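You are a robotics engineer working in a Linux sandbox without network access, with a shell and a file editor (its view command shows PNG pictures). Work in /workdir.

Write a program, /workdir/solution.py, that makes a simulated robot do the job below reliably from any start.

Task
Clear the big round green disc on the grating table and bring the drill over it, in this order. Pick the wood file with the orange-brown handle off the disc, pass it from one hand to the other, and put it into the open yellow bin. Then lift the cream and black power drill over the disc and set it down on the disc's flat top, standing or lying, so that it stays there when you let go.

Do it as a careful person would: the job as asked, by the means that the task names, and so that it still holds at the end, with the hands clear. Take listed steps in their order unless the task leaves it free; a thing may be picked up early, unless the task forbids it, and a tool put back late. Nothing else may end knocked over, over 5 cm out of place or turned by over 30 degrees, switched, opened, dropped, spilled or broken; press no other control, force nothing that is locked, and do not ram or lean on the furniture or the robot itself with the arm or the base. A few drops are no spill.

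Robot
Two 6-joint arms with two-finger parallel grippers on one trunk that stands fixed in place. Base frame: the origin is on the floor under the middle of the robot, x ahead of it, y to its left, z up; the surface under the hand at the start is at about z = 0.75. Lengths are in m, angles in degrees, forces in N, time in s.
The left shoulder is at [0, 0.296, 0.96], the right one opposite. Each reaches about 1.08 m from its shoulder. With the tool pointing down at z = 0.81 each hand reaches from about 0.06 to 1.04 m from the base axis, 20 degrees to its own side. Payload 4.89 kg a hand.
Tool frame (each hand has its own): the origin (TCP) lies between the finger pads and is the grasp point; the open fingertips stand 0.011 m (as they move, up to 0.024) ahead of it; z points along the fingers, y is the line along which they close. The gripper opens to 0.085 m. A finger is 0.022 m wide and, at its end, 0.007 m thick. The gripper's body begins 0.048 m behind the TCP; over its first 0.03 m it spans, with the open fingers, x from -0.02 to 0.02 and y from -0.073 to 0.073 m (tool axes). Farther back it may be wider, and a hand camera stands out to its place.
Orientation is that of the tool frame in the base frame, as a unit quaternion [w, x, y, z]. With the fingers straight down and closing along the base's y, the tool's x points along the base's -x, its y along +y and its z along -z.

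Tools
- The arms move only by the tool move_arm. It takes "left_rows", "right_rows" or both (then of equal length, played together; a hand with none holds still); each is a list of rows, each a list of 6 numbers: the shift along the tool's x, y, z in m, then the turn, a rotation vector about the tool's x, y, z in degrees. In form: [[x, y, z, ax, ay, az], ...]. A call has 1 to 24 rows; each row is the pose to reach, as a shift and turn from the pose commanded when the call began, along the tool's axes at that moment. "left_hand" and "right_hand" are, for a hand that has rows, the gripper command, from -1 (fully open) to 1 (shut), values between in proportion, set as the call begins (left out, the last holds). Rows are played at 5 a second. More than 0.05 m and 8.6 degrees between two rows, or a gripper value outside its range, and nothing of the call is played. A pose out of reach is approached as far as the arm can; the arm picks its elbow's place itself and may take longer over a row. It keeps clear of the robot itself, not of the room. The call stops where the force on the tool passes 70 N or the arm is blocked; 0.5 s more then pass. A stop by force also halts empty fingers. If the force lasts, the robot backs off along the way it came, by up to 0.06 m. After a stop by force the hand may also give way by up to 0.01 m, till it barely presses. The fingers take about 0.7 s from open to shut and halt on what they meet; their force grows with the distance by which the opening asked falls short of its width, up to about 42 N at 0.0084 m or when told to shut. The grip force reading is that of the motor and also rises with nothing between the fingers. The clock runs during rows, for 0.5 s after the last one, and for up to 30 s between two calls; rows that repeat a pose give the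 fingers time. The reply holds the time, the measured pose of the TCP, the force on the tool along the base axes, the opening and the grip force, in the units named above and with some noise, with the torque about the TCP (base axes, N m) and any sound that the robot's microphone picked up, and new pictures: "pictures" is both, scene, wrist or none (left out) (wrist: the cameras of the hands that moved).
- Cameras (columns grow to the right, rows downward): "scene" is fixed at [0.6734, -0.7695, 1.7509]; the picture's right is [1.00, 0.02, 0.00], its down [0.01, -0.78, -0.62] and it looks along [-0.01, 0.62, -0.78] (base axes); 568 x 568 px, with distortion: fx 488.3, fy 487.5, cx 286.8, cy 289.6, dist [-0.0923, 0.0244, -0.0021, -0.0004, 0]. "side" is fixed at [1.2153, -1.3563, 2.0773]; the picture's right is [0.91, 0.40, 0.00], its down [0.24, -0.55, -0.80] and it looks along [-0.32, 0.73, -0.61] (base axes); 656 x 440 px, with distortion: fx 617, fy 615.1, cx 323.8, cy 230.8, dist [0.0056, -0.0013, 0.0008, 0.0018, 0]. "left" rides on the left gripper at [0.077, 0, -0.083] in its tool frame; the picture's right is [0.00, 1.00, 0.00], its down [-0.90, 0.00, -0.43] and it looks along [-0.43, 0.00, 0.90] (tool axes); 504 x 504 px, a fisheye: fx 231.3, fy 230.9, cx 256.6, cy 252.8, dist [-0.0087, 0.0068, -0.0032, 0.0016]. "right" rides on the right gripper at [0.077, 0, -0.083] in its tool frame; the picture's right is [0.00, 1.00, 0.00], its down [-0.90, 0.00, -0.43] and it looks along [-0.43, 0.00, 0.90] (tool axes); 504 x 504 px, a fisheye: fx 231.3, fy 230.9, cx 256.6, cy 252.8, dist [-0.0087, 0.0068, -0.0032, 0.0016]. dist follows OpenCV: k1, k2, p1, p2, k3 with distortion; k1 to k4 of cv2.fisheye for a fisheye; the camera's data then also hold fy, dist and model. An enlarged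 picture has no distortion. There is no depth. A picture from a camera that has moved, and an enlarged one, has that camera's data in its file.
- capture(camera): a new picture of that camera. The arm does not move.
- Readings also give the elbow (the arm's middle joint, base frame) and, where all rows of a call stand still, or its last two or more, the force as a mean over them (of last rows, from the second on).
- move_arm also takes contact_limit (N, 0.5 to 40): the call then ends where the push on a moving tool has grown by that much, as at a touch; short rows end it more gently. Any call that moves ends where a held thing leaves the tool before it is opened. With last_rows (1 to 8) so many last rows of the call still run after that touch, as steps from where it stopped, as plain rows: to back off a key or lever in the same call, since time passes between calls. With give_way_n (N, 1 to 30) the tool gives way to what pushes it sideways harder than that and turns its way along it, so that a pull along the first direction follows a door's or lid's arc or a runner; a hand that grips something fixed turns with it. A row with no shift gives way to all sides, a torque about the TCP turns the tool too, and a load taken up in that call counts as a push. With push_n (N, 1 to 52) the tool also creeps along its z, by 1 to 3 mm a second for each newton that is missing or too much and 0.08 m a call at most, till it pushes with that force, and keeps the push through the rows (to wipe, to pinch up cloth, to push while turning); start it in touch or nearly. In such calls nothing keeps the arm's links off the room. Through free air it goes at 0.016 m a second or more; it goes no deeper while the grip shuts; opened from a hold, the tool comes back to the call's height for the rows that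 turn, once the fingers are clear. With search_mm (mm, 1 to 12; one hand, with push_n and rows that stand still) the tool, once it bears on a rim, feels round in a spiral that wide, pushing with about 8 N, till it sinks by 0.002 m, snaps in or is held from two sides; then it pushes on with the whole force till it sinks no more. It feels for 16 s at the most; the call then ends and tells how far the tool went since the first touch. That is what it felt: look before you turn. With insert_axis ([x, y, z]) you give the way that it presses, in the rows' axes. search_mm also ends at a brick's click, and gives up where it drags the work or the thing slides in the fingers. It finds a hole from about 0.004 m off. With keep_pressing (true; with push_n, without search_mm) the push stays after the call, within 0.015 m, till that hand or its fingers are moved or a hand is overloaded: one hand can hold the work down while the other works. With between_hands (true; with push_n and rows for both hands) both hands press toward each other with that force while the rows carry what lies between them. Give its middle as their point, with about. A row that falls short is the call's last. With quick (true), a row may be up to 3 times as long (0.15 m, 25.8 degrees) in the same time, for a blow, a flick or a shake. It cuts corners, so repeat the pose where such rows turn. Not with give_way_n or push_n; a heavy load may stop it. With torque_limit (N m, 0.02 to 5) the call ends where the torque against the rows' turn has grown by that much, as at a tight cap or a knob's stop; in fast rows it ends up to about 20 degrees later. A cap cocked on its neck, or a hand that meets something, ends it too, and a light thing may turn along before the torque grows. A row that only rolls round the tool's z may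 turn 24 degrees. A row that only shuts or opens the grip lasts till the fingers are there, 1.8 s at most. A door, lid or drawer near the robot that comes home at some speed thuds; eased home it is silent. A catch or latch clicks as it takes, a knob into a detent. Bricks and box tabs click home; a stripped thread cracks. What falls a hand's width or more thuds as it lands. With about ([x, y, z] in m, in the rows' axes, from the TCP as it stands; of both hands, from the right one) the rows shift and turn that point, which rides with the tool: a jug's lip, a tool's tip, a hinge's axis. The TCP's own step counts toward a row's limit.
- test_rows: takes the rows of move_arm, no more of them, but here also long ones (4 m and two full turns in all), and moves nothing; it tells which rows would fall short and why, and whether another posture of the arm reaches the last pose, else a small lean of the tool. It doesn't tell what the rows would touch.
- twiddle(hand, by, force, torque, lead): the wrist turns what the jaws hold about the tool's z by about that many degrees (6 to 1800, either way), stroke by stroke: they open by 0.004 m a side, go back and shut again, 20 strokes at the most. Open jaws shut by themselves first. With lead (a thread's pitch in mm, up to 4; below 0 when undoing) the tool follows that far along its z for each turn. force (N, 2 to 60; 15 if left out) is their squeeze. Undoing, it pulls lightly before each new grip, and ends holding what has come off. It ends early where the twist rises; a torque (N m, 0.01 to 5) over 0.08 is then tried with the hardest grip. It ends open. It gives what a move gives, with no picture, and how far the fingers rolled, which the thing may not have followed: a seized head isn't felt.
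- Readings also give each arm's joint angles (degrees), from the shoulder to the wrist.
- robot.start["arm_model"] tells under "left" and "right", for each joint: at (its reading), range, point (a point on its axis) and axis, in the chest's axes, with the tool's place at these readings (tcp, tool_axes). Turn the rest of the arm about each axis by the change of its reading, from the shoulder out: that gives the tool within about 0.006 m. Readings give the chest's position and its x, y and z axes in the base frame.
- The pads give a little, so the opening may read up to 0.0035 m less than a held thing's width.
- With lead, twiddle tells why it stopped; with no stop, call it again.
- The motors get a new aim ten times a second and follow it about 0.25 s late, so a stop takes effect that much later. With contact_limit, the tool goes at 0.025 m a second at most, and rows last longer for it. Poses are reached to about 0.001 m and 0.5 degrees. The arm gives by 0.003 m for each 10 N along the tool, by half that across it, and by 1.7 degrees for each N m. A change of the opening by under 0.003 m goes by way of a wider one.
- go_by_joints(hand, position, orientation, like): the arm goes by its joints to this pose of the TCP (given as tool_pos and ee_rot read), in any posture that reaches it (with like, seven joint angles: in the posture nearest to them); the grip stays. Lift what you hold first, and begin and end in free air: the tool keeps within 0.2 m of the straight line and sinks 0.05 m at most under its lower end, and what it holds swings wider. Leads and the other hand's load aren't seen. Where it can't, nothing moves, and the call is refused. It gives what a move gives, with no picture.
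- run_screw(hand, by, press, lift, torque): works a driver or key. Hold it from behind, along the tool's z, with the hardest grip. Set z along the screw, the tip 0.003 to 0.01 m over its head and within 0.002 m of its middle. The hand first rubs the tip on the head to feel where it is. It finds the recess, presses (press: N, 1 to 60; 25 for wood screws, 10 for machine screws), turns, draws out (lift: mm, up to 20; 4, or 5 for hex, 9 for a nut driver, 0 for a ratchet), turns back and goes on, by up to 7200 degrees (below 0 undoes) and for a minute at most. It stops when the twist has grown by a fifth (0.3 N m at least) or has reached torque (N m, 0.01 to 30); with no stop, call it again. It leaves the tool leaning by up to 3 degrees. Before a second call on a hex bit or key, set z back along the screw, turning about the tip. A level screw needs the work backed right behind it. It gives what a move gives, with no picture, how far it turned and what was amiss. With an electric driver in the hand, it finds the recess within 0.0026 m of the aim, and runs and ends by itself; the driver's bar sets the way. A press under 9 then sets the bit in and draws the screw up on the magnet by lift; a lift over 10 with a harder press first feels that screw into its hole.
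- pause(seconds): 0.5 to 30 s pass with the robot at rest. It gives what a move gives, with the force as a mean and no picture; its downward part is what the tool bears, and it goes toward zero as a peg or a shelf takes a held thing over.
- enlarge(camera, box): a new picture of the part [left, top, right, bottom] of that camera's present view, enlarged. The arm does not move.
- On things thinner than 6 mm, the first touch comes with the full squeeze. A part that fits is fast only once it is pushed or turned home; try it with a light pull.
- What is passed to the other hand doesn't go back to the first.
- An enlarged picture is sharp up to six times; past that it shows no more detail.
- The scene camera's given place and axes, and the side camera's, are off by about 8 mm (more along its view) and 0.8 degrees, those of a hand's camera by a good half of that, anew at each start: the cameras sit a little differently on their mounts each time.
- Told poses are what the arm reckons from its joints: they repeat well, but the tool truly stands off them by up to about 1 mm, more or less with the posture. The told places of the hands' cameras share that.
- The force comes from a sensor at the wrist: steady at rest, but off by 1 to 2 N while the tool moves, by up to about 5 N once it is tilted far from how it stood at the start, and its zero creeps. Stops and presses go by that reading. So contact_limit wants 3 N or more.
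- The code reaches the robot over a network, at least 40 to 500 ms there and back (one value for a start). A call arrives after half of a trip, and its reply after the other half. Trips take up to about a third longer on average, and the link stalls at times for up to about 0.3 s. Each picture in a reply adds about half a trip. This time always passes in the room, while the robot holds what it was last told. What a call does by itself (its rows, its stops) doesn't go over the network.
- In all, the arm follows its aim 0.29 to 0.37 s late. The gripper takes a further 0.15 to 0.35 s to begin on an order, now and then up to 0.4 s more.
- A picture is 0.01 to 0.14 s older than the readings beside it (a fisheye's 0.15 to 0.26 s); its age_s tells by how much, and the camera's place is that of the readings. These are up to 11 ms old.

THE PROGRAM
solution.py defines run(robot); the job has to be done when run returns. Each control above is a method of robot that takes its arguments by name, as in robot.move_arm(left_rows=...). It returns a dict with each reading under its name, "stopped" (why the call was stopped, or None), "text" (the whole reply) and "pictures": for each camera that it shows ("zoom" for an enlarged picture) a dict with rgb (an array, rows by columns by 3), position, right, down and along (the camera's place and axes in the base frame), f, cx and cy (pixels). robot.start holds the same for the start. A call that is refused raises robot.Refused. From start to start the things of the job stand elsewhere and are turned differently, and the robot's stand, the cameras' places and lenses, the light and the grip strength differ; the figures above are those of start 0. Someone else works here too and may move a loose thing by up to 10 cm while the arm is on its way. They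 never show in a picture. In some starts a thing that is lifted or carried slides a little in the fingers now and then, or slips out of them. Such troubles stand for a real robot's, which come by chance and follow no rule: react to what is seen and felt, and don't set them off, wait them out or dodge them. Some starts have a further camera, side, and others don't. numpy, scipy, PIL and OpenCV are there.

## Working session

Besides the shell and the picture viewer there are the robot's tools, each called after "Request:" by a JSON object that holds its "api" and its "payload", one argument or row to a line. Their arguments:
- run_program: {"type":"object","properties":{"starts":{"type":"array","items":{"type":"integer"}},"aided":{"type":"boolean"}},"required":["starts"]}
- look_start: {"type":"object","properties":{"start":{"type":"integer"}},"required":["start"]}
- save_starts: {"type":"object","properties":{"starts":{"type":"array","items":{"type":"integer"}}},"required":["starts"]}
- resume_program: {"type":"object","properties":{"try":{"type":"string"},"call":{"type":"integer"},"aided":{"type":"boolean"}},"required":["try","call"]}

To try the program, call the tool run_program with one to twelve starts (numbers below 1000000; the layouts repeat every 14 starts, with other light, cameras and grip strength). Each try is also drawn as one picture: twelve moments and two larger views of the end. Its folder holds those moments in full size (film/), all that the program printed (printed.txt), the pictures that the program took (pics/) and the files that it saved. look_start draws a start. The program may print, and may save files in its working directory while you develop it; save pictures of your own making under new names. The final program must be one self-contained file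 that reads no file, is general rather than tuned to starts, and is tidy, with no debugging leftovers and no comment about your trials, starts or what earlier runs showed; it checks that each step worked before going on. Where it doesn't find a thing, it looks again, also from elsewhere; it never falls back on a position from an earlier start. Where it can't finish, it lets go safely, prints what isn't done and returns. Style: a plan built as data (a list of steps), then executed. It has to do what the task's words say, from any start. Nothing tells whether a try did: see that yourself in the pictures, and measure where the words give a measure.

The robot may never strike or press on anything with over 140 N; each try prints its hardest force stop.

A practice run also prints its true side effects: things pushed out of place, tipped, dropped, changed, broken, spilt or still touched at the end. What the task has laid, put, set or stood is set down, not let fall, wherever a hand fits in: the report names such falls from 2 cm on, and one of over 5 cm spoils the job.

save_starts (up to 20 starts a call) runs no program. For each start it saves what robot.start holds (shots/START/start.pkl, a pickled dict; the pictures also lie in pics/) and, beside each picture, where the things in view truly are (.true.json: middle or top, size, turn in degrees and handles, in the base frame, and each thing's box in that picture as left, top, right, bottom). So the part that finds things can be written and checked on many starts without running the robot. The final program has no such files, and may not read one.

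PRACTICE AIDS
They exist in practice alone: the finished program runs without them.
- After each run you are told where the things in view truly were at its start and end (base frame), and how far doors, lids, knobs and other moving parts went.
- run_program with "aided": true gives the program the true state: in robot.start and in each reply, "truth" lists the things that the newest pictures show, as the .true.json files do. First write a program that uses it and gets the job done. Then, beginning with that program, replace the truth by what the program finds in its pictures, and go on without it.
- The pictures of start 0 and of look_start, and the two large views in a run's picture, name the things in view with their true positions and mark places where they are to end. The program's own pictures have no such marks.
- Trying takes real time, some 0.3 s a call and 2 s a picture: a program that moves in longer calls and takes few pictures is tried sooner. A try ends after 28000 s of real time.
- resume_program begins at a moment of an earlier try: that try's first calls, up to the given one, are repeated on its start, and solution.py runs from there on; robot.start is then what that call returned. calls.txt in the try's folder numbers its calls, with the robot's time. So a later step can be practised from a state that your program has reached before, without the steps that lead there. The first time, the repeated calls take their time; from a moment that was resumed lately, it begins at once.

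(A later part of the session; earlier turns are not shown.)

View /workdir/dev/m1.png

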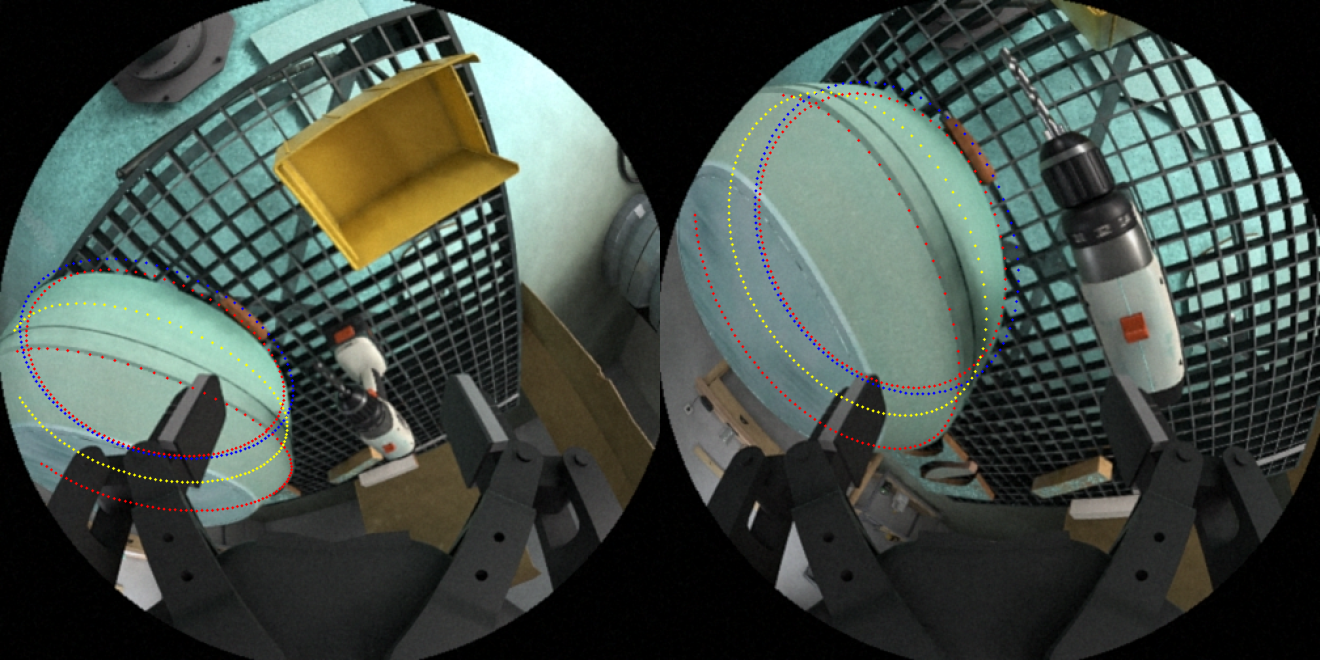

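```bash
cd /workdir/dev; cat mk.sh; wc -l parts/*; cat parts/p0_head.py parts/p1_geometry.py parts/p2_arm.py
```

```text
#!/bin/bash
# mk.sh [final | extra-file...]
cd /workdir
if [ "$1" = final ]; then cat dev/parts/p*.py > solution.py; else cat dev/parts/p*.py dev/trailer.py "$@" > solution.py; fi
python3 -m pyflakes solution.py 2>/dev/null; python3 -c "compile(open('solution.py').read(),'s','exec')"
   17 parts/p0_head.py
  131 parts/p1_geometry.py
   99 parts/p2_arm.py
  115 parts/p3_view.py
  126 parts/p4_things.py
  170 parts/p5_find.py
  277 parts/p6_rig.py
  193 parts/p7_look.py
  405 parts/p8_job.py
 1533 total
"""Pass the wood file from hand to hand into the yellow bin, then set the drill on the disc.

Things are found by drawing their shapes into the hand cameras' pictures and moving the drawings
until they agree. Every move is checked beforehand for reach and clearance. PLAN, at the end,
lists the steps; the first one that isn't done is always the next to be carried out.
"""
import copy
import math
from collections import Counter, namedtuple
from itertools import chain, islice, product

import cv2
import numpy as np
from scipy.optimize import minimize
from scipy.spatial.distance import cdist
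from scipy.spatial.transform import Rotation, Slerp

# ---------------------------------------------------------------- geometry

X, Y, UP = np.eye(3)
inverse = np.linalg.inv


def unit(v):
    v = np.asarray(v, float)
    return v / (np.linalg.norm(v, axis=-1, keepdims=True) + 1e-12)


def ramp(values, low, high):
    return np.clip((values - low) / (high - low), 0, 1)


def frame(origin, x=X, z=UP):
    """A 4x4 pose with its z axis along z and its x axis as near to x as can be."""
    z = unit(z)
    x = unit(np.asarray(x, float) - z * np.dot(x, z))
    pose = np.eye(4)
    pose[:3] = np.column_stack([x, np.cross(z, x), z, origin])
    return pose


def shift(*vector):
    pose = np.eye(4)
    pose[:3, 3] = vector
    return pose


def turn(axis, degrees):
    pose = np.eye(4)
    pose[:3, :3] = cv2.Rodrigues(unit(axis) * math.radians(degrees))[0]
    return pose


def about(point, rotation):
    return shift(*point) @ rotation @ shift(*-np.asarray(point))


def tilt_between(a, b):
    """Axis and angle (degrees) of the shortest turn from one direction to another."""
    normal = np.cross(a, b)
    return normal, math.degrees(math.atan2(np.linalg.norm(normal), np.dot(a, b)))


def raised(pose, height):
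    return shift(0, 0, height) @ pose


def backed(pose, distance):
    """The tool pose drawn back along its own fingers."""
    return pose @ shift(0, 0, -distance)


def carry(pose, points):
    return np.asarray(points, float) @ pose[:3, :3].T + pose[:3, 3]


def gap(a, b):
    """Distance (m) and angle (degrees) between two poses."""
    cosine = (np.trace(a[:3, :3].T @ b[:3, :3]) - 1) / 2
    return np.linalg.norm(a[:3, 3] - b[:3, 3]), math.degrees(math.acos(np.clip(cosine, -1, 1)))


def sweep(a, b, long_way=False):
    """Closely spaced poses from a to b: a straight line, a tilt, and a roll about z."""
    axis, tilt = tilt_between(a[:3, 2], b[:3, 2])
    rest = inverse(turn(axis, tilt) @ a) @ b
    roll = math.degrees(math.atan2(rest[1, 0], rest[0, 0]))
    if long_way:
        roll -= math.copysign(360, roll)
    count = 2 + int(max(gap(a, b)[0] / 0.02, math.hypot(roll, tilt) / 6))
    t = np.linspace(0, 1, count)[:, None]
    poses = np.tile(np.eye(4), (count, 1, 1))
    poses[:, :3, :3] = (Rotation.from_rotvec(t * unit(axis) * tilt, degrees=True).as_matrix() @ a[:3, :3]
                        @ Rotation.from_rotvec(t * UP * roll, degrees=True).as_matrix())
    poses[:, :3, 3] = (1 - t) * a[:3, 3] + t * b[:3, 3]
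    return poses


def thread(keys):
    """One path through all of these poses."""
    return np.concatenate([[keys[0]], *(sweep(a, b)[1:] for a, b in zip(keys, keys[1:]))])


def beads(a, b, radius, count):
    """Spheres (x, y, z, r) strung from a to b."""
    return np.linspace([*a, radius], [*b, radius], count)


def placed(pose, spheres):
    """Spheres taken along by one pose or by each of many."""
    centres = spheres[:, :3] @ np.swapaxes(pose[..., :3, :3], -1, -2) + pose[..., None, :3, 3]
    return np.concatenate([centres, np.broadcast_to(spheres[:, 3:], centres[..., :1].shape)], -1)


def sphere_distance(points, spheres):
    distances = cdist(points.reshape(-1, 3), spheres[:, :3]) - spheres[:, 3]
    return distances.min(1).reshape(points.shape[:-1])


def box_distance(points, boxes):
    """Distance of each point to the nearest of some boxes, given by their low and high corners."""
    d = np.maximum(boxes[:, 0] - points[..., None, :], points[..., None, :] - boxes[:, 1])
    return (np.linalg.norm(np.maximum(d, 0), axis=-1) + np.minimum(d.max(-1), 0)).min(-1)


def nearest_best(cost, count, stride, start=None, tolerance=0.02):
    """The local minimum of a cost over so many numbers."""
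    start = np.zeros(count) if start is None else start
    simplex = start + np.vstack([np.zeros(count), np.eye(count) * stride])
    options = {"initial_simplex": simplex, "xatol": tolerance, "fatol": 1e9, "maxfev": 60 * count}
    return minimize(cost, start, method="Nelder-Mead", options=options).x


def relaxed(path, cost):
    """The path bent smoothly between its ends so as to lower a cost."""
    waves = np.sin(np.linspace(0, math.pi, len(path))[:, None] * np.arange(1, 7))

    def bent(sizes):
        poses = path.copy()
        poses[:, :3, 3] += waves @ sizes.reshape(-1, 3) * 0.02
        return poses

    def total(sizes):
        return cost(bent(sizes)) + (np.diff(bent(sizes)[:, :3, 3] / 0.02, axis=0) ** 2).sum()

    return bent(minimize(total, np.zeros(3 * waves.shape[1]), method="L-BFGS-B", options={"maxiter": 25}).x)


# ---------------------------------------------------------------- the robot's shape and reach

def finger_state(opening):
    """Angle of the finger linkage and the fingertips' lead over the TCP at this opening."""
    angle = np.interp(opening, (0.0, 0.029, 0.06, 0.085), (0.8, 0.55, 0.27, 0.0))
    return angle, 0.011 + 0.0375 * math.sin(angle) + 0.043 * (math.cos(angle) - 1)


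def hand_spheres(opening, pads=True):
    """The gripper with its camera, as spheres in the tool frame."""
    angle, tip = finger_state(opening)
    knuckle_y = 0.0306 + 0.0315 * math.cos(angle) + 0.0038 * math.sin(angle)
    knuckle_z = -0.0835 + 0.0315 * math.sin(angle) - 0.0038 * math.cos(angle)
    parts = [beads((0, 0, -0.10), (0, 0, -0.20), 0.040, 5)]
    for side in (-1, 1):
        parts.append(beads((0.072, side * 0.008, -0.080), (0.096, side * 0.008, -0.088), 0.012, 3))
        parts.append(beads((0.088, side * 0.008, -0.076), (0.082, side * 0.008, -0.098), 0.012, 2))
        parts.append(beads((-0.046, side * 0.014, -0.082), (-0.046, side * 0.014, -0.104), 0.009, 2))
        for x in (-0.008, 0.008):
            y = opening / 2
            parts.append(beads((x, side * knuckle_y, knuckle_z),
                               (x, side * (y + 0.025), tip - 0.052), 0.007, 4))
            if pads:
                parts.append(beads((x, side * (y + 0.004), tip - 0.004),
                                   (x, side * (y + 0.008), tip - 0.036), 0.004, 4))
    return np.vstack(parts)


class Arm:
    """Closed-form posture of one arm (elbow up, wrist as at the start) for tool poses."""

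    def __init__(self, model, chest):
        point = np.array(model["point"]) + chest
        self.axis = np.array(model["axis"])
        self.at, self.limits = np.array(model["at"]), np.array(model["range"])
        self.tool = np.array(model["tool_axes"])
        self.base, side = point[0], self.axis[1]
        ahead = np.cross(side, UP)
        tcp = np.array(model["tcp"]) + chest
        self.hand_length = (tcp - point[5]) @ self.tool[2]
        wrist = tcp - self.tool[2] * self.hand_length
        self.offset = (wrist - self.base) @ side
        link = unit(np.cross(self.tool[2], side))
        self.link = (wrist - point[4]) @ link
        self.upper, self.fore = (math.hypot((b - a) @ ahead, (b - a)[2])
                                 for a, b in ((point[1], point[3]), (point[3], point[4])))
        self.signs = np.array([self.axis[0][2], 1, 1, self.axis[4] @ side,
                               self.axis[5] @ link, self.axis[6] @ self.tool[2]]).round()
        start = np.eye(4)
        start[:3] = np.column_stack([*self.tool, tcp])
        self.zero = self.at[[0, 1, 3, 4, 5, 6]] - self.signs * self._solve(start[None])[0][0]

    def _solve(self, poses):
        x, z = poses[:, :3, 0], poses[:, :3, 2]
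        wrist = poses[:, :3, 3] - z * self.hand_length
        d = wrist - self.base
        pan = np.arctan2(d[:, 1], d[:, 0]) - np.arcsin(
            np.clip(self.offset / np.hypot(d[:, 0], d[:, 1]), -1, 1))
        ahead = np.column_stack([np.cos(pan), np.sin(pan), 0 * pan])
        side = np.cross(UP, ahead)
        link = unit(np.cross(z, side))
        bend = wrist - link * self.link
        out, up = ((bend - self.base) * ahead).sum(1), (bend - self.base)[:, 2]
        cosine = (out ** 2 + up ** 2 - self.upper ** 2 - self.fore ** 2) / (2 * self.upper * self.fore)
        elbow = np.arccos(np.clip(cosine, -1, 1)) - 3 * np.maximum(cosine - 1, 0)
        lift = np.arctan2(out, up) - np.arctan2(self.fore * np.sin(elbow),
                                                self.upper + self.fore * np.cos(elbow))
        pitch = np.arctan2(-link[:, 2], (link * ahead).sum(1)) - lift - elbow
        swing = np.arcsin(np.clip((z * side).sum(1), -1, 1))
        roll = np.arctan2((np.cross(-link, x) * z).sum(1), -(link * x).sum(1))
        joint = self.base + self.upper * (ahead * np.sin(lift)[:, None] + UP * np.cos(lift)[:, None])
        inner = side * self.offset
        corners = [self.base + inner, joint + inner, joint, bend - inner, bend, wrist]
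        return np.degrees(np.column_stack([pan, lift, elbow, pitch, swing, roll])), np.stack(corners, 1)

    def posture(self, poses):
        """Along a path: joint angles, ease and the links as spheres. The ease, in degrees, is the
        room left to the joints' limits and to postures in which the arm would swing round."""
        angles, corners = self._solve(poses)
        joints = self.zero + self.signs * angles
        joints[:, 5] = (joints[:, 5] + 180) % 360 - 180
        low, high = self.limits[[0, 1, 3, 4, 5, 6]].T
        ahead = corners[:, -1, 0] - self.base[0]
        ease = np.minimum.reduce([np.minimum(joints - low, high - joints).min(1),
                                  65 - np.abs(angles[:, 4]), 200 * (ahead - 0.22)])
        ease[1:][np.abs(np.diff(joints[:, 5])) > 150] = -90
        links = [np.linspace(corners[:, i], corners[:, i + 1], count, axis=1)
                 for i, count in enumerate((7, 2, 8, 3, 3))]
        radii = np.repeat((0.062, 0.065, 0.05, 0.048, 0.048), (7, 2, 8, 3, 3))
        centres = np.concatenate(links, 1)
        return joints, ease, np.dstack([centres, np.broadcast_to(radii, centres.shape[:2])])

    def ease(self, poses):
        return self.posture(np.array(poses))[1].min()

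    def links(self, pose):
        return self.posture(pose[None])[2][0]
```

```bash
cd /workdir/dev; cat parts/p3_view.py parts/p4_things.py
```

```text
# ---------------------------------------------------------------- pictures

class View:
    """A picture with its camera. `blind` holds spheres that may stand before what is looked at."""

    def __init__(self, picture, offset=0.0, blind=None):
        self.rgb = np.asarray(picture["rgb"]).astype(np.float32)
        self.position = np.asarray(picture["position"], float) + offset
        self.axes = np.array([picture["right"], picture["down"], picture["along"]], float)
        self.focal = np.array([picture["f"], picture.get("fy", picture["f"])])
        self.centre = np.array([picture["cx"], picture["cy"]])
        self.fisheye = picture.get("model") == "fisheye"
        self.dist = np.asarray(picture.get("dist", np.zeros(5)), float)
        self.blind = np.zeros((0, 4)) if blind is None else blind

    def behind(self, *spheres):
        """The same view with more that stands in the way."""
        view = copy.copy(self)
        view.blind = np.vstack([self.blind, *spheres])
        return view

    def _bend(self, plane):
        """Distort normalised picture coordinates."""
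        k = self.dist
        a, b = plane[..., 0], plane[..., 1]
        r2 = a * a + b * b
        if self.fisheye:
            return plane * (1 + r2 * (k[0] + r2 * (k[1] + r2 * (k[2] + r2 * k[3]))))[..., None]
        skew = np.stack([2 * k[2] * a * b + k[3] * (r2 + 2 * a * a),
                         2 * k[3] * a * b + k[2] * (r2 + 2 * b * b)], -1)
        return plane * (1 + r2 * (k[0] + r2 * (k[1] + r2 * k[4])))[..., None] + skew

    def project(self, points):
        """Pixels of points, and which of them lie in the picture."""
        local = (np.asarray(points, float) - self.position) @ self.axes.T
        across = np.hypot(local[..., 0], local[..., 1]) + 1e-12
        angle = np.arctan2(across, local[..., 2])
        widest = 1.07 if self.fisheye else 0.85
        spread = np.minimum(angle, 1.3) if self.fisheye else np.tan(np.minimum(angle, widest))
        pixels = self._bend(local[..., :2] * (spread / across)[..., None]) * self.focal + self.centre
        size = np.array(self.rgb.shape[1::-1])
        return pixels, (angle < widest) & ((pixels > 1) & (pixels < size - 2)).all(-1)

    def rays(self, pixels):
        bent = (np.asarray(pixels, float) - self.centre) / self.focal
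        plane = bent
        for _ in range(8):
            plane = plane + bent - self._bend(plane)
        r = np.linalg.norm(plane, axis=-1, keepdims=True) + 1e-12
        angle = r if self.fisheye else np.arctan(r)
        return np.concatenate([plane / r * np.sin(angle), np.cos(angle)], -1) @ self.axes

    def on_level(self, pixels, height):
        """Where the rays through these pixels meet a level plane."""
        rays = self.rays(pixels)
        return self.position + rays * (height - self.position[2]) / np.minimum(rays[..., 2:], -0.05)

    def hidden(self, points, depth=np.inf):
        """Which directions are covered by blind spheres that lie nearer than this depth."""
        rays = unit(points - self.position)
        hit = np.zeros(rays.shape[:-1], bool)
        for *centre, radius in self.blind:
            towards = centre - self.position
            if radius < np.linalg.norm(towards) < depth + radius:
                hit |= rays @ towards > math.sqrt(towards @ towards - radius ** 2)
        return hit

    def sample(self, image, points):
        """Values of a picture-sized image at a 2-D array of points, and where they are seen."""
        pixels, inside = self.project(points)
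        return cv2.remap(image, pixels.astype(np.float32), None, cv2.INTER_LINEAR), inside


def hand_outline(opening):
    """Spheres, in the tool frame, that cover the fingers and the palm in a picture."""
    _, tip = finger_state(opening)
    linkage = hand_spheres(opening)[5:] + (0, 0, 0, 0.003)
    parts = [linkage[linkage[:, 0] < 0.05], beads((0, -0.025, -0.073), (0, 0.025, -0.073), 0.028, 5)]
    for side in (-1, 1):
        y = opening / 2
        parts.append(beads((0, side * (y + 0.006), tip - 0.006), (0, side * (y + 0.012), tip - 0.045), 0.010, 6))
        parts.append(beads((0.014, side * (y + 0.012), tip - 0.05), (0.014, side * 0.013, -0.077), 0.010, 8))
        parts.append(beads((0, side * (y + 0.02), tip - 0.055), (0, side * 0.045, -0.075), 0.018, 4))
    return np.vstack(parts)


def camera_offset(view, tool, opening):
    """How far a hand's camera sits from its told place (tool axes), from the edges of its
    fingertips against a bright ground. None if they don't stand out."""
    _, tip = finger_state(opening)
    inner, outer = [], []
    for side in (-1, 1):
        y = side * opening / 2
        for a, b, out in (((-0.007, y, tip), (0.007, y, tip), (0, 0, 0.0013)),
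                          ((-0.011, y, tip - 0.016), (-0.011, y, tip - 0.004), (-0.0013, 0, 0))):
            inner.append(np.linspace(a, b, 10) - out)
            outer.append(np.linspace(a, b, 10) + out)
    inner, outer = np.vstack(inner), np.vstack(outer)
    grey = cv2.GaussianBlur(view.rgb.mean(2), (0, 0), 0.8)

    def contrast(offsets):
        dark, light = (view.sample(grey, carry(tool, edge - offsets[:, None]))[0] for edge in (inner, outer))
        step = (light - dark) / (np.abs(light - dark) + light + 20) * 2
        return step.reshape(len(offsets), 4, -1).mean(2)

    best = np.zeros(3)
    for reach, count in ((0.02, 29), (0.0016, 9), (0.0004, 9)):
        grid = np.linspace(-reach, reach, count)
        offsets = best + np.stack(np.meshgrid(grid, grid, grid), -1).reshape(-1, 3)
        edges = contrast(offsets)
        top = (edges.mean(1) + 0.3 * edges.min(1)).argmax()
        best = offsets[top]
    return best if edges[top].min() > 0.2 else None


# ---------------------------------------------------------------- the things of the job

TABLE, DISC_TOP, DISC_FLAT = 0.75, 0.997, 0.23
WARM, YELLOW, CREAM, BLACK, PLAIN = range(1, 6)


def disc_distance(points):
    """Distance to the disc of points taken from the middle of its top."""
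    radius, height = np.hypot(points[..., 0], points[..., 1]), points[..., 2]
    return np.maximum.reduce([height, radius - 0.345, 0.68 * (radius - 0.268) + 0.73 * height])


def block(low, high):
    return np.array(list(product(*zip(low, high))))


def barrel(*rings, height=0.0, sides=12, tall=1.0):
    """Corners of a faceted body along x, from (x, half width) pairs."""
    angles = (np.arange(sides) + 0.5) * 2 * math.pi / sides
    ring = np.column_stack([0 * angles, np.cos(angles), tall * np.sin(angles)]) / math.cos(math.pi / sides)
    return np.vstack([ring * radius + (x, 0, height) for x, radius in rings])


class Thing:
    """A rigid thing.

    pieces: (colour, corners) of its convex parts. telling: how much each colour counts in
    recognising it; the first is searched for, at the points `marks`. spheres or boxes: its body,
    for clearance. rolls: the turns about x at which it can rest; none if it can at any.
    """

    def __init__(self, name, pieces, telling, marks, mass_centre, rolls=(0,), spheres=(), boxes=None):
        self.name, self.telling, self.marks, self.mass_centre = name, telling, marks, mass_centre
        self.spheres, self.boxes = np.vstack([np.zeros((0, 4)), *spheres]), boxes
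        self.colours = [colour for colour, _ in pieces]
        self.corners = np.vstack([corners for _, corners in pieces])
        ends = np.cumsum([0] + [len(corners) for _, corners in pieces])
        self.slices = [slice(a, b) for a, b in zip(ends, ends[1:])]
        self.middles = np.array([corners.mean(0) for _, corners in pieces])
        self.round = not rolls
        self.rests = [self.settled(turn(X, roll)) for roll in rolls or (0,)]

    def middle(self, pose):
        return carry(pose, self.mass_centre)

    def lowest(self, pose):
        corners = carry(pose, self.corners)
        return corners[corners[:, 2].argmin()]

    def rested(self, pose, height):
        return raised(pose, height - self.lowest(pose)[2])

    def settled(self, pose):
        """The pose on a level surface at height 0 into which it would rock from this one."""
        def rocked(angles):
            return self.rested(turn(X, angles[0]) @ turn(Y, angles[1]) @ pose, 0)
        return rocked(nearest_best(lambda angles: self.middle(rocked(angles))[2], 2, 1.0))

    def levelling(self, pose):
        """Axis and angle of the least turn after which it could rest on a level."""
        ups = [pose[:3, :3] @ rest[2, :3] for rest in self.rests]
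        if self.round:
            ups = [frame(UP, x=UP, z=pose[:3, :3] @ self.rests[0][0, :3])[:3, 0]]
        return min((tilt_between(up, UP) for up in ups), key=lambda tilt: tilt[1])

    def levelled(self, pose, height):
        return self.rested(about(self.middle(pose), turn(*self.levelling(pose))) @ pose, height)

    def moved(self, a, b):
        return np.linalg.norm(carry(a, self.corners) - carry(b, self.corners), axis=1).max()

    def distance(self, pose, points):
        local = carry(inverse(pose), points)
        return sphere_distance(local, self.spheres) if self.boxes is None else box_distance(local, self.boxes)


# The file: x along the handle from its butt, z across the blade's flats. The blade dips a little.
BLADE = shift(0.12, 0, -0.001) @ turn(Y, 4.1)
FILE_TIP = carry(BLADE, (0.125, 0, 0))
FILE = Thing("file", [
    (WARM, barrel((0, 0.007), (0.008, 0.013), (0.06, 0.0136), (0.101, 0.01), (0.105, 0.0088), sides=8)),
    (PLAIN, barrel((0.105, 0.0086), (0.118, 0.0086))),
    (BLACK, carry(BLADE, block((0, -0.0087, -0.0025), (0.125, 0.0087, 0.0025)))),
], telling={WARM: 0.8, BLACK: 0.2}, marks=[(0.05, 0, 0)], mass_centre=(0.13, 0, 0), rolls=(), spheres=[
    beads((0.0135, 0, 0), (0.07, 0, 0), 0.0148, 5), beads((0.085, 0, 0), (0.11, 0, 0), 0.012, 3),
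    *(placed(BLADE, beads((0, y, 0), (0.122, y, 0), 0.003, 8)) for y in (-0.006, 0.006))])

# The bin: on its base, y from the low front lip to the back wall. The last box is its floor.
BIN_FLOOR, BIN_RIM, BIN_INSIDE = 0.006, 0.125, (0.142, 0.225)
BIN_BOXES = np.array([[(-0.075, -0.1175, 0), (-0.071, 0.1175, BIN_RIM)],
                      [(0.071, -0.1175, 0), (0.075, 0.1175, BIN_RIM)],
                      [(-0.075, 0.1125, 0), (0.075, 0.1175, BIN_RIM)],
                      [(-0.075, 0.1025, 0.109), (0.075, 0.1175, BIN_RIM)],
                      [(-0.075, -0.1175, 0), (0.075, -0.1125, 0.072)],
                      [(-0.075, -0.1175, 0), (0.075, 0.1175, BIN_FLOOR)]])
# After a fall, the file may also lean on something or lie across the bin.
FILE_LEANS = [raised(FILE.rests[0], BIN_RIM), *(FILE.rested(turn(Y, slope), 0) for slope in (-60, -35, 35, 60))]
BIN = Thing("bin", [(YELLOW, block(*box)) for box in BIN_BOXES], telling={YELLOW: 1.0},
            marks=[(0, 0, 0.09)], mass_centre=(0, 0, 0.05), boxes=BIN_BOXES)

# The drill: standing on its battery, x towards the bit. Switch, trigger and catch are red.
DRILL_AXIS, DRILL_WEIGHT = 0.198, 17.5
DRILL = Thing("drill", [
    (CREAM, barrel((-0.047, 0.026), (-0.02, 0.029), (0.035, 0.029), (0.055, 0.028),
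                   height=DRILL_AXIS, tall=1.1)),
    (BLACK, barrel((-0.076, 0.019), (-0.047, 0.026), height=DRILL_AXIS, tall=1.1)),
    (PLAIN, barrel((0.055, 0.027), (0.078, 0.027), height=DRILL_AXIS)),
    (BLACK, barrel((0.078, 0.025), (0.098, 0.025), height=DRILL_AXIS)),
    (BLACK, barrel((0.098, 0.021), (0.135, 0.021), (0.147, 0.012), height=DRILL_AXIS)),
    (WARM, block((0.007, -0.009, 0.229), (0.025, 0.009, 0.238))),
    (WARM, block((0.022, -0.008, 0.135), (0.04, 0.008, 0.16))),
    (BLACK, block((-0.028, -0.016, 0.075), (0.02, 0.016, 0.168))),
    (CREAM, np.vstack([block((-0.035, -0.035, 0.05), (0.07, 0.035, 0.062)),
                       block((-0.03, -0.025, 0.062), (0.055, 0.025, 0.075))])),
    (BLACK, block((-0.04, -0.037, 0), (0.075, 0.037, 0.05))),
    (WARM, block((0.075, -0.014, 0.03), (0.079, 0.014, 0.044))),
], telling={WARM: 0.3, CREAM: 0.45, BLACK: 0.25},
    marks=[(0.016, 0, 0.235), (0.031, 0, 0.148), (0.077, 0, 0.037)],
    mass_centre=(0.022, 0, 0.12), rolls=(0, 90, -90), spheres=[
    beads((-0.047, 0, DRILL_AXIS), (0.07, 0, DRILL_AXIS), 0.031, 7),
    beads((0.09, 0, DRILL_AXIS), (0.13, 0, DRILL_AXIS), 0.023, 3),
    beads((0.15, 0, DRILL_AXIS), (0.217, 0, DRILL_AXIS), 0.005, 8),
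    beads((-0.005, 0, 0.08), (0, 0, 0.16), 0.024, 5),
    *(beads((-0.018, y, 0.026), (0.053, y, 0.026), 0.027, 3) for y in (-0.014, 0.014))])
```

```bash
cd /workdir/dev; cat parts/p5_find.py
```

```text
# ---------------------------------------------------------------- finding things in pictures

RECOGNISED, STILL_THERE = 0.7, 0.6
GRID = 0.004
GROUND = np.dstack(np.meshgrid(np.arange(0.1, 1.5, GRID), np.arange(-1.1, 1.1, GRID)))

# Ways in which a thing may be off its expected pose: shifts along, then turns about, x, y and z.
ON_LEVEL, IN_JAWS, BUT_ROLL, ANY_WAY = (0, 1, 5), (0, 2, 4), (0, 1, 2, 4, 5), (0, 1, 2, 3, 4, 5)

Match = namedtuple("Match", "pose agreement shown")


def disc_votes(view):
    """For each place on GROUND, how much the view shows the disc's two rims round a smooth top."""
    span = np.arange(-90, 91) * GRID
    spoke = span[None] + 1j * span[:, None]
    inside = (np.abs(spoke) < 0.21) / np.sum(np.abs(spoke) < 0.21)
    votes = 0
    for radius, height in ((0.245, DISC_TOP), (0.325, 0.93)):
        points = np.dstack([GROUND, np.full(GROUND.shape[:2], height)])
        flat, seen = view.sample(np.log(view.rgb.mean(2) + 20), points)
        slope = cv2.Sobel(flat, -1, 1, 0) + 1j * cv2.Sobel(flat, -1, 0, 1)
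        edges = slope ** 2 / (np.abs(slope) ** 2 + 0.02) * (seen & ~view.hidden(points))
        ring = (np.abs(np.abs(spoke) - radius) < 0.012) * np.exp(2j * np.angle(spoke))
        ring /= np.abs(ring).sum()
        votes += cv2.filter2D(edges.real, -1, ring.real) + cv2.filter2D(edges.imag, -1, ring.imag)
        votes -= 0.3 * cv2.filter2D(np.abs(edges), -1, inside)
    return votes


def colour_maps(rgb):
    """For each colour of the things, how well each pixel matches it (0 to 1)."""
    red, green, blue = cv2.split(rgb)
    light = red + green + blue
    total = light + 60
    bright = light / (np.percentile(light[::4, ::4], 85) + 1)
    yellowness = (np.minimum(red, green) - blue - 0.5 * np.maximum(red - green, 0)) / total
    maps = np.zeros((PLAIN + 1, *light.shape), np.float32)
    maps[WARM] = ramp((red - green) / total, 0.0, 0.07) * ramp(yellowness, 0.11, 0.06)
    maps[YELLOW] = ramp(yellowness, 0.04, 0.12)
    maps[CREAM] = (ramp((green - red) / total, 0.085, 0.055) * ramp(bright, 0.40, 0.60)
                   * ramp((red - blue) / total, 0.08, 0.04))
    # In the bin, steel takes on the yellow; there it shows as a streak darker than its surroundings.
    patch = np.ones((len(light) // 8,) * 2, np.uint8)
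    around, in_bin = (cv2.morphologyEx(each, cv2.MORPH_CLOSE, patch) for each in (total, maps[YELLOW]))
    maps[BLACK] = np.maximum(ramp(bright, 0.58, 0.36) * ramp((red - blue) / total, 0.09, 0.04),
                             in_bin * ramp(yellowness, 0.02, 0.05) * ramp(total / around, 0.94, 0.86))
    return maps


class Window:
    """A small undistorted picture of a thing's surroundings, to compare drawn poses with."""

    # For each colour: what a pixel counts, and the match at which it speaks neither way.
    WEIGHT = np.array([0, 2.0, 1.0, 0.6, 0.6, 0], np.float32)[:, None, None]
    EVEN = np.array([0, 0.4, 0.4, 0.75, 0.65, 0], np.float32)[:, None, None]

    def __init__(self, view, thing, pose, margin, size):
        self.thing, self.eye, self.size = thing, view.position, size
        corners = carry(pose, thing.corners) - self.eye
        rays, depths = unit(corners), np.linalg.norm(corners, axis=1)
        end = rays[(rays @ rays.mean(0)).argmin()]
        along = unit(end + rays[(rays @ end).argmin()])
        self.axes = (frame((0, 0, 0), x=end, z=along) @ turn(UP, 35))[:3, :3]
        spread = np.arccos(np.clip(rays @ along, -1, 1)) + margin / depths
        self.focal = size / 2 / math.tan(min(spread.max(), 1.1))
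        grid = (np.arange(size) - size / 2) / self.focal
        points = self.eye + np.dstack([*np.meshgrid(grid, grid), np.ones((size, size))]) @ self.axes.T
        self.rgb, inside = view.sample(view.rgb, points)
        hidden = view.hidden(points[1::4, 1::4], depths.max()).astype(np.uint8)
        self.seen = inside & (cv2.resize(hidden, (size, size), interpolation=cv2.INTER_NEAREST) == 0)
        self.maps = colour_maps(self.rgb)
        self.area = (view.focal[0] / self.focal) ** 2 * (1 + grid ** 2 + grid[:, None] ** 2) ** -1.5
        self.evidence = ((self.maps - self.EVEN) * self.WEIGHT * self.area * self.seen).ravel()

    def draw(self, pose):
        """The thing's colours as they would appear at this pose."""
        local = (carry(pose, self.thing.corners) - self.eye) @ self.axes
        pixels = local[:, :2] / np.maximum(local[:, 2:], 0.02) * self.focal + self.size / 2
        pixels = np.round(np.clip(pixels, -2000, 2000) * 16).astype(np.int32)
        depths = np.linalg.norm(carry(pose, self.thing.middles) - self.eye, axis=1)
        drawing = np.zeros((self.size, self.size), np.uint8)
        for piece in np.argsort(-depths):
            outline = cv2.convexHull(pixels[self.thing.slices[piece]])
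            cv2.fillConvexPoly(drawing, outline, self.thing.colours[piece], shift=4)
        return drawing

    def score(self, pose):
        drawing = self.draw(pose).ravel()
        drawn = np.flatnonzero(drawing > 0)
        return self.evidence[drawing[drawn].astype(int) * drawing.size + drawn].sum()

    def pixels(self, pose):
        return self.area[(self.draw(pose) > 0) & self.seen].sum()

    def shown(self, pose):
        """How much of the thing's telling colours nothing hides."""
        drawing = self.draw(pose)
        return sum(weight * np.sum((drawing == colour) & self.seen) / (np.sum(drawing == colour) + 1)
                   for colour, weight in self.thing.telling.items())

    def tally(self, pose):
        """For each telling colour: the pixels that agree, and those that could have."""
        drawing, counts = self.draw(pose), []
        for colour in self.thing.telling:
            expected, match = (drawing == colour) & self.seen, self.maps[colour] * self.area
            possible = self.area[expected].sum()
            if colour in (WARM, YELLOW):
                reach = 2 * int(0.12 * math.sqrt(expected.sum()) + 2) + 1
                near = cv2.dilate(expected.astype(np.uint8), np.ones((reach, reach))) > 0
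                possible += match[near & (drawing == 0) & self.seen].sum()
            counts.append((match[expected].sum(), possible))
        return np.array(counts)


def refine(thing, views, pose, freedom=ON_LEVEL, pivot=None, reach=0.03, firmness=0):
    """The pose within about this reach that best explains the views, with its agreement (0 to 1).
    `freedom` is taken in the frame `pivot`, else in the room's axes at the thing's middle.
    `firmness` is the share of the score that each metre away from the given pose has to earn."""
    pivot = shift(*thing.middle(pose)) if pivot is None else pivot
    expected = carry(pose, thing.middles)

    def moved(steps):
        twist = np.zeros(6)
        twist[list(freedom)] = steps * reach
        return pivot @ shift(*twist[:3]) @ turn(twist[3:], 500 * np.linalg.norm(twist[3:])) @ start

    def cost(steps):
        candidate = moved(steps)
        score = np.dot(weights, [window.score(candidate) for window in windows])
        return abs(score) * firmness * np.linalg.norm(carry(candidate, thing.middles) - expected, axis=1).mean() - score

    for size in (160, 380):
        windows = [Window(view, thing, pose, reach + 0.01, size) for view in views]
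        weights = [(window.pixels(pose) + 200) ** -0.5 for window in windows]
        start = inverse(pivot) @ pose
        pose = moved(nearest_best(cost, len(freedom), -0.2, nearest_best(cost, len(freedom), 0.5)))
        reach /= 3.5
    agreeing, possible = sum(weight * window.tally(pose) for weight, window in zip(weights, windows)).T
    agreement = np.dot(agreeing / (possible + 4 * max(weights)), list(thing.telling.values()))
    return Match(pose, agreement, max(window.shown(pose) for window in windows))


def blobs(view, colour, least=6):
    """Pixel centres of the picture's patches of one colour, the largest first."""
    mask = (colour_maps(view.rgb)[colour] > 0.7).astype(np.uint8)
    _, _, stats, centres = cv2.connectedComponentsWithStats(mask)
    order = 1 + np.argsort(-stats[1:, cv2.CC_STAT_AREA])
    return [centres[i] for i in order if stats[i, cv2.CC_STAT_AREA] >= least]


def search(thing, view, disc, rests):
    """Matches for the thing resting in one of these ways, on the table or on the disc."""
    guesses = []
    patches = blobs(view, next(iter(thing.telling)))[:25]
    for pixel, height, rest, mark in product(patches, (TABLE, DISC_TOP), rests, thing.marks):
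        mark = carry(rest, mark)
        spot = view.on_level(pixel, height + mark[2])
        on_disc = np.linalg.norm((spot - disc)[:2]) < 0.28
        if on_disc != (height == DISC_TOP) or spot[0] < 0.35 or np.linalg.norm(spot[:2]) > 1.2:
            continue
        poses = [shift(*spot) @ turn(UP, yaw) @ shift(*-mark) @ rest for yaw in range(0, 360, 12)]
        window = Window(view, thing, poses[0], 0.15, 200)
        scores = np.array([window.score(pose) for pose in poses])
        peaks = (scores >= np.roll(scores, 1)) & (scores > np.roll(scores, -1))
        guesses += [(scores[i], poses[i]) for i in np.flatnonzero(peaks)]
    guesses.sort(key=lambda guess: -guess[0])
    return [refine(thing, [view], pose) for _, pose in guesses[:10]]
```

```bash
cd /workdir/dev; cat parts/p6_rig.py
```

```text
# ---------------------------------------------------------------- the robot among the things

HANDS = ("right", "left")
WIDE = 0.085
NEVER = -np.inf

# What a hand holds: the thing, its pose in the tool frame, and the opening when it was gripped.
Load = namedtuple("Load", "thing hold width")


class Setback(Exception):
    """Something went other than planned."""


def other(hand):
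    return "left" if hand == "right" else "right"


def downward(x, y, z):
    return frame((x, y, z), x=-X, z=-UP)


def parking(hand):
    return downward(0.42, 0.5 if hand == "left" else -0.5, 1.25)


def ranked(options):
    """The choices of those (merit, choice) pairs that can be done, the best first."""
    return [choice for merit, choice in sorted(options, key=lambda option: -option[0]) if merit > NEVER]


def exists(choices):
    return any(True for _ in choices)


def first(choices, purpose):
    for choice in choices:
        return choice
    raise Setback(f"there is no way to {purpose}")


class Rig:
    """The robot, and what is known of the things round it."""

    def __init__(self, robot):
        self.robot, self.now = robot, robot.start
        chest = np.array(robot.start["chest position"])
        self.arms = {hand: Arm(robot.start["arm_model"][hand], chest) for hand in HANDS}
        self.fixed_cameras = [name for name in robot.start["pictures"] if name not in HANDS]
        self.camera_offsets = {}
        self.disc = None
        self.lying = {}
        self.missing = {FILE, BIN, DRILL}
        self.vain_looks = []
        self.held = {}
        self.giver = self.taker = None
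        self.passed = self.file_caught = self.drill_set = False

    # Readings

    def pose(self, hand):
        w, *xyz = self.now[f"{hand}_ee_rot"]
        pose = shift(*self.now[f"{hand}_tool_pos"])
        pose[:3, :3] = Rotation.from_quat([*xyz, w]).as_matrix()
        return pose

    def opening(self, hand):
        return self.now[f"{hand}_grip_width"]

    def upward_force(self, hand):
        return self.now[f"{hand}_contact_force"][2]

    def holder(self, thing):
        return next((hand for hand, load in self.held.items() if load.thing is thing), None)

    def where(self, thing):
        hand = self.holder(thing)
        return self.pose(hand) @ self.held[hand].hold if hand else self.lying.get(thing)

    def look(self, camera, thing=None, fingers_hide=True):
        """A new view, which knows what stands in the way of this thing."""
        picture = self.call("capture", camera=camera)["pictures"][camera]
        blind = [self.body(hand, load=False) for hand in HANDS if hand != camera]
        blind += [placed(self.where(each), each.spheres + (0, 0, 0, 0.003)) for each in (FILE, DRILL)
                  if each is not thing and each not in self.missing]
        offset = np.zeros(3)
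        if camera in HANDS:
            offset = self.pose(camera)[:3, :3] @ self.camera_offsets.get(camera, offset)
            if fingers_hide:
                blind.append(placed(self.pose(camera), hand_outline(self.opening(camera))))
        return View(picture, offset, np.vstack(blind))

    # Reach and clearance

    def rider(self, hand, opening=None, load=True):
        """The hand and its load as spheres in the tool frame. True stands for its present load."""
        load = self.held.get(hand) if load is True else load
        spheres = hand_spheres(self.opening(hand) if opening is None else opening)
        return np.vstack([spheres, placed(load.hold, load.thing.spheres)]) if load else spheres

    def body(self, hand, pose=None, load=True):
        pose = self.pose(hand) if pose is None else pose
        return np.vstack([self.arms[hand].links(pose), placed(pose, self.rider(hand, load=load))])

    def busy_partner(self, hand):
        """The other arm's body if it holds something; an empty one would make way."""
        return self.body(other(hand)) if other(hand) in self.held else None

    def distances(self, points, partner=None, ignore=None):
        """Distances of points to the disc, to each thing and to a partner arm."""
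        found = [thing.distance(pose, points) for thing, pose in self.lying.items()
                 if thing is not ignore and thing not in self.missing]
        if self.disc is not None:
            found.append(disc_distance(points - self.disc))
        if partner is not None:
            found.append(sphere_distance(points, partner))
        return found

    def clearances(self, hand, poses, rider, partner, ignore=None):
        """The clearance from each obstacle at each pose. While a thing is missing, all below the
        disc's top counts as taken."""
        spheres = np.concatenate([self.arms[hand].posture(poses)[2], placed(poses, rider)], 1)
        points = spheres[..., :3]
        floor = np.maximum(points[..., 2] - (DISC_TOP if self.missing else TABLE), 0.3 - points[..., 0])
        return (np.array([floor, *self.distances(points, partner, ignore)]) - spheres[..., 3]).min(-1)

    def rate(self, hand, poses, rider, least, partner=None, ignore=None):
        """How comfortably the hand passes through these poses with at least this clearance."""
        ease = self.arms[hand].ease(poses)
        if ease < 4:
            return NEVER
        partner = self.busy_partner(hand) if partner is None else partner
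        spare = self.clearances(hand, np.array(poses), rider, partner, ignore).min(1) - least
        return min(ease, 22) - 300 * np.maximum(0.025 - spare, 0).sum() if spare.min() > 0 else NEVER

    def drafts(self, hand, goal):
        """Plain ways to a pose, the shortest first: out, across and in. The drill stays level."""
        start = self.pose(hand)
        anchor = inverse(start) @ shift(*DRILL.middle(self.where(DRILL))) if self.holder(DRILL) == hand else np.eye(4)
        top = max(start[2, 3], goal[2, 3])

        def vias(pose):
            inward = unit((self.arms[hand].base - pose[:3, 3]) * (1, 1, 0))
            moves = product((0, 0.1, 0.25), top - pose[2, 3] + np.array([0, 0.08, 0.2]))
            return [pose, backed(pose, 0.1), *(shift(*inward * pull + UP * rise) @ pose for pull, rise in moves)]

        def leg(a, b, long_way=False):
            return sweep(a @ anchor, b @ anchor, long_way) @ inverse(anchor)

        outs, ins = [leg(start, via) for via in vias(start)], [leg(via, goal) for via in vias(goal)]
        return sorted((np.concatenate([out, leg(out[-1], back[0], long_way)[1:], back[1:]])
                       for out, back, long_way in product(outs, ins, (False, True))), key=len)

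    def route(self, hand, goal, partner, margin):
        """A way to a pose that is short, within reach and well clear of things, or None."""
        rider = self.rider(hand)
        ends = self.clearances(hand, np.array([self.pose(hand), goal]), rider, partner).min(1, keepdims=True)
        bearable = np.minimum(ends - 0.003, margin / 3)

        def judge(path, limit=np.inf):
            """Whether the path is barred, and its cost."""
            ease = self.arms[hand].posture(path)[1]
            cost = len(path) + 0.2 * (np.maximum(8 - ease, 0) ** 2).sum()
            if cost > limit:
                return True, np.inf
            room = self.clearances(hand, path, rider, partner)
            return ease.min() < 0.5 or (room < bearable).any(), cost + 20 * (np.maximum(1 - room / margin, 0) ** 2).sum()

        verdict, best = (True, np.inf), None
        for path in self.drafts(hand, goal):
            verdict, best = min((verdict, best), (judge(path, np.inf if verdict[0] else verdict[1]), path),
                                key=lambda entry: entry[0])
        if verdict[0] or (self.clearances(hand, best, rider, partner) < 0.7 * np.minimum(ends, margin)).any():
            path = relaxed(best, lambda each: judge(each)[1])
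            verdict, best = min((verdict, best), (judge(path), path), key=lambda entry: entry[0])
        return None if verdict[0] else best

    def has_way(self, hand, goal):
        return self.route(hand, goal, self.busy_partner(hand), 0.05) is not None

    # Moving

    def call(self, control, **arguments):
        """Use a control of the robot, and see that no load has been lost."""
        try:
            self.now = {**self.now, **getattr(self.robot, control)(**arguments)}
        except self.robot.Refused as refusal:
            raise Setback(f"{control} was refused: {refusal}") from refusal
        for hand, load in self.held.items():
            slipped = f"{hand}_rows" in arguments and "left the tool" in (self.now["stopped"] or "")
            if slipped or self.opening(hand) < 0.4 * load.width:
                self.unload(hand)
                self.missing.add(load.thing)
                self.call("pause", seconds=2.0)
                raise Setback(f"the {load.thing.name} slipped out of the {hand} hand")
        return self.now

    def play(self, hand, path, speed, touch=None):
        """Run along a path, easing in and out. Tells whether a touch of this force ended it."""
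        steps = np.array([gap(a, b) for a, b in zip(path, path[1:])]) / (0.04, 7.0)
        effort = np.r_[0, np.cumsum(steps.max(1) + 1e-6)] / speed
        calls = math.ceil(effort[-1] / 20)
        count = math.ceil(effort[-1] / calls) + 2
        pace = np.minimum(np.minimum(np.arange(1, count + 1), np.arange(count, 0, -1)), 3)
        shares = np.append(np.cumsum(pace) / pace.sum(), 1)
        for call in range(calls):
            at = np.minimum((call + shares) / calls, 1) * effort[-1]
            start = self.pose(hand)
            local = inverse(start) @ path
            shifts = [np.interp(at, effort, local[:, axis, 3]) for axis in range(3)]
            turns = Slerp(effort, Rotation.from_matrix(local[:, :3, :3]))(at).as_rotvec(degrees=True)
            arguments = {f"{hand}_rows": np.column_stack([*shifts, turns]).tolist()}
            if touch:
                arguments["contact_limit"] = touch
            stopped = self.call("move_arm", **arguments)["stopped"]
            if stopped and touch and "as was asked" in stopped:
                return True
            if stopped:
                raise Setback(f"the {hand} hand was stopped: {stopped}")
            aim = start @ shift(*np.array(shifts)[:, -1]) @ turn(turns[-1], np.linalg.norm(turns[-1]))
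            distance, angle = gap(self.pose(hand), aim)
            if distance > 0.015 or angle > 5:
                raise Setback(f"the {hand} hand fell short")
        return False

    def move(self, hand, *keys, speed=0.4, touch=None):
        """Go straight through these poses."""
        return self.play(hand, thread([self.pose(hand), *keys]), speed, touch)

    def reach(self, hand, goal, margin=0.05):
        """Find a way to a pose and take it; an empty other hand makes way first."""
        path = self.route(hand, goal, self.busy_partner(hand), margin)
        if path is None:
            raise Setback(f"the {hand} hand has no clear way")
        if other(hand) not in self.held:
            room = self.clearances(hand, path, self.rider(hand), self.body(other(hand)))[-1]
            if room.min() < 0.08:
                self.park(other(hand))
        self.play(hand, path, 0.6 if hand in self.held else 1.0)

    def is_parked(self, hand):
        return gap(self.pose(hand), parking(hand))[0] < 0.02

    def park(self, hand):
        if not self.is_parked(hand):
            path = self.route(hand, parking(hand), self.body(other(hand)), 0.06)
            if path is None:
                raise Setback(f"the {hand} hand can't make way")
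            self.play(hand, path, 0.8)

    def grip(self, hand, opening):
        if abs(self.opening(hand) - opening) > 0.004:
            self.call("move_arm", **{f"{hand}_rows": [[0] * 6] * 6, f"{hand}_hand": 1 - 2 * opening / WIDE})

    def seize(self, hand, thing, narrowest, widest):
        """Shut the hand. If the opening fits, the thing is its load, squared up between the pads."""
        hold = inverse(self.pose(hand)) @ self.where(thing)
        self.grip(hand, 0)
        if not narrowest < self.opening(hand) < widest:
            return False
        across = max(hold[:3, :3].T, key=lambda axis: abs(axis[1]))
        hold = turn(*tilt_between(across, Y * np.sign(across[1]))) @ hold
        self.held.pop(self.holder(thing), None)
        self.lying.pop(thing, None)
        self.held[hand] = Load(thing, shift(0, -hold[1, 3], 0) @ hold, self.opening(hand))
        return True

    def unload(self, hand):
        load = self.held.pop(hand)
        self.lying[load.thing] = self.pose(hand) @ load.hold

    def draw_back(self, hand, opening, distance):
        """Open the fingers, then take the hand straight back."""
        self.grip(hand, opening)
        self.move(hand, backed(self.pose(hand), distance))
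```

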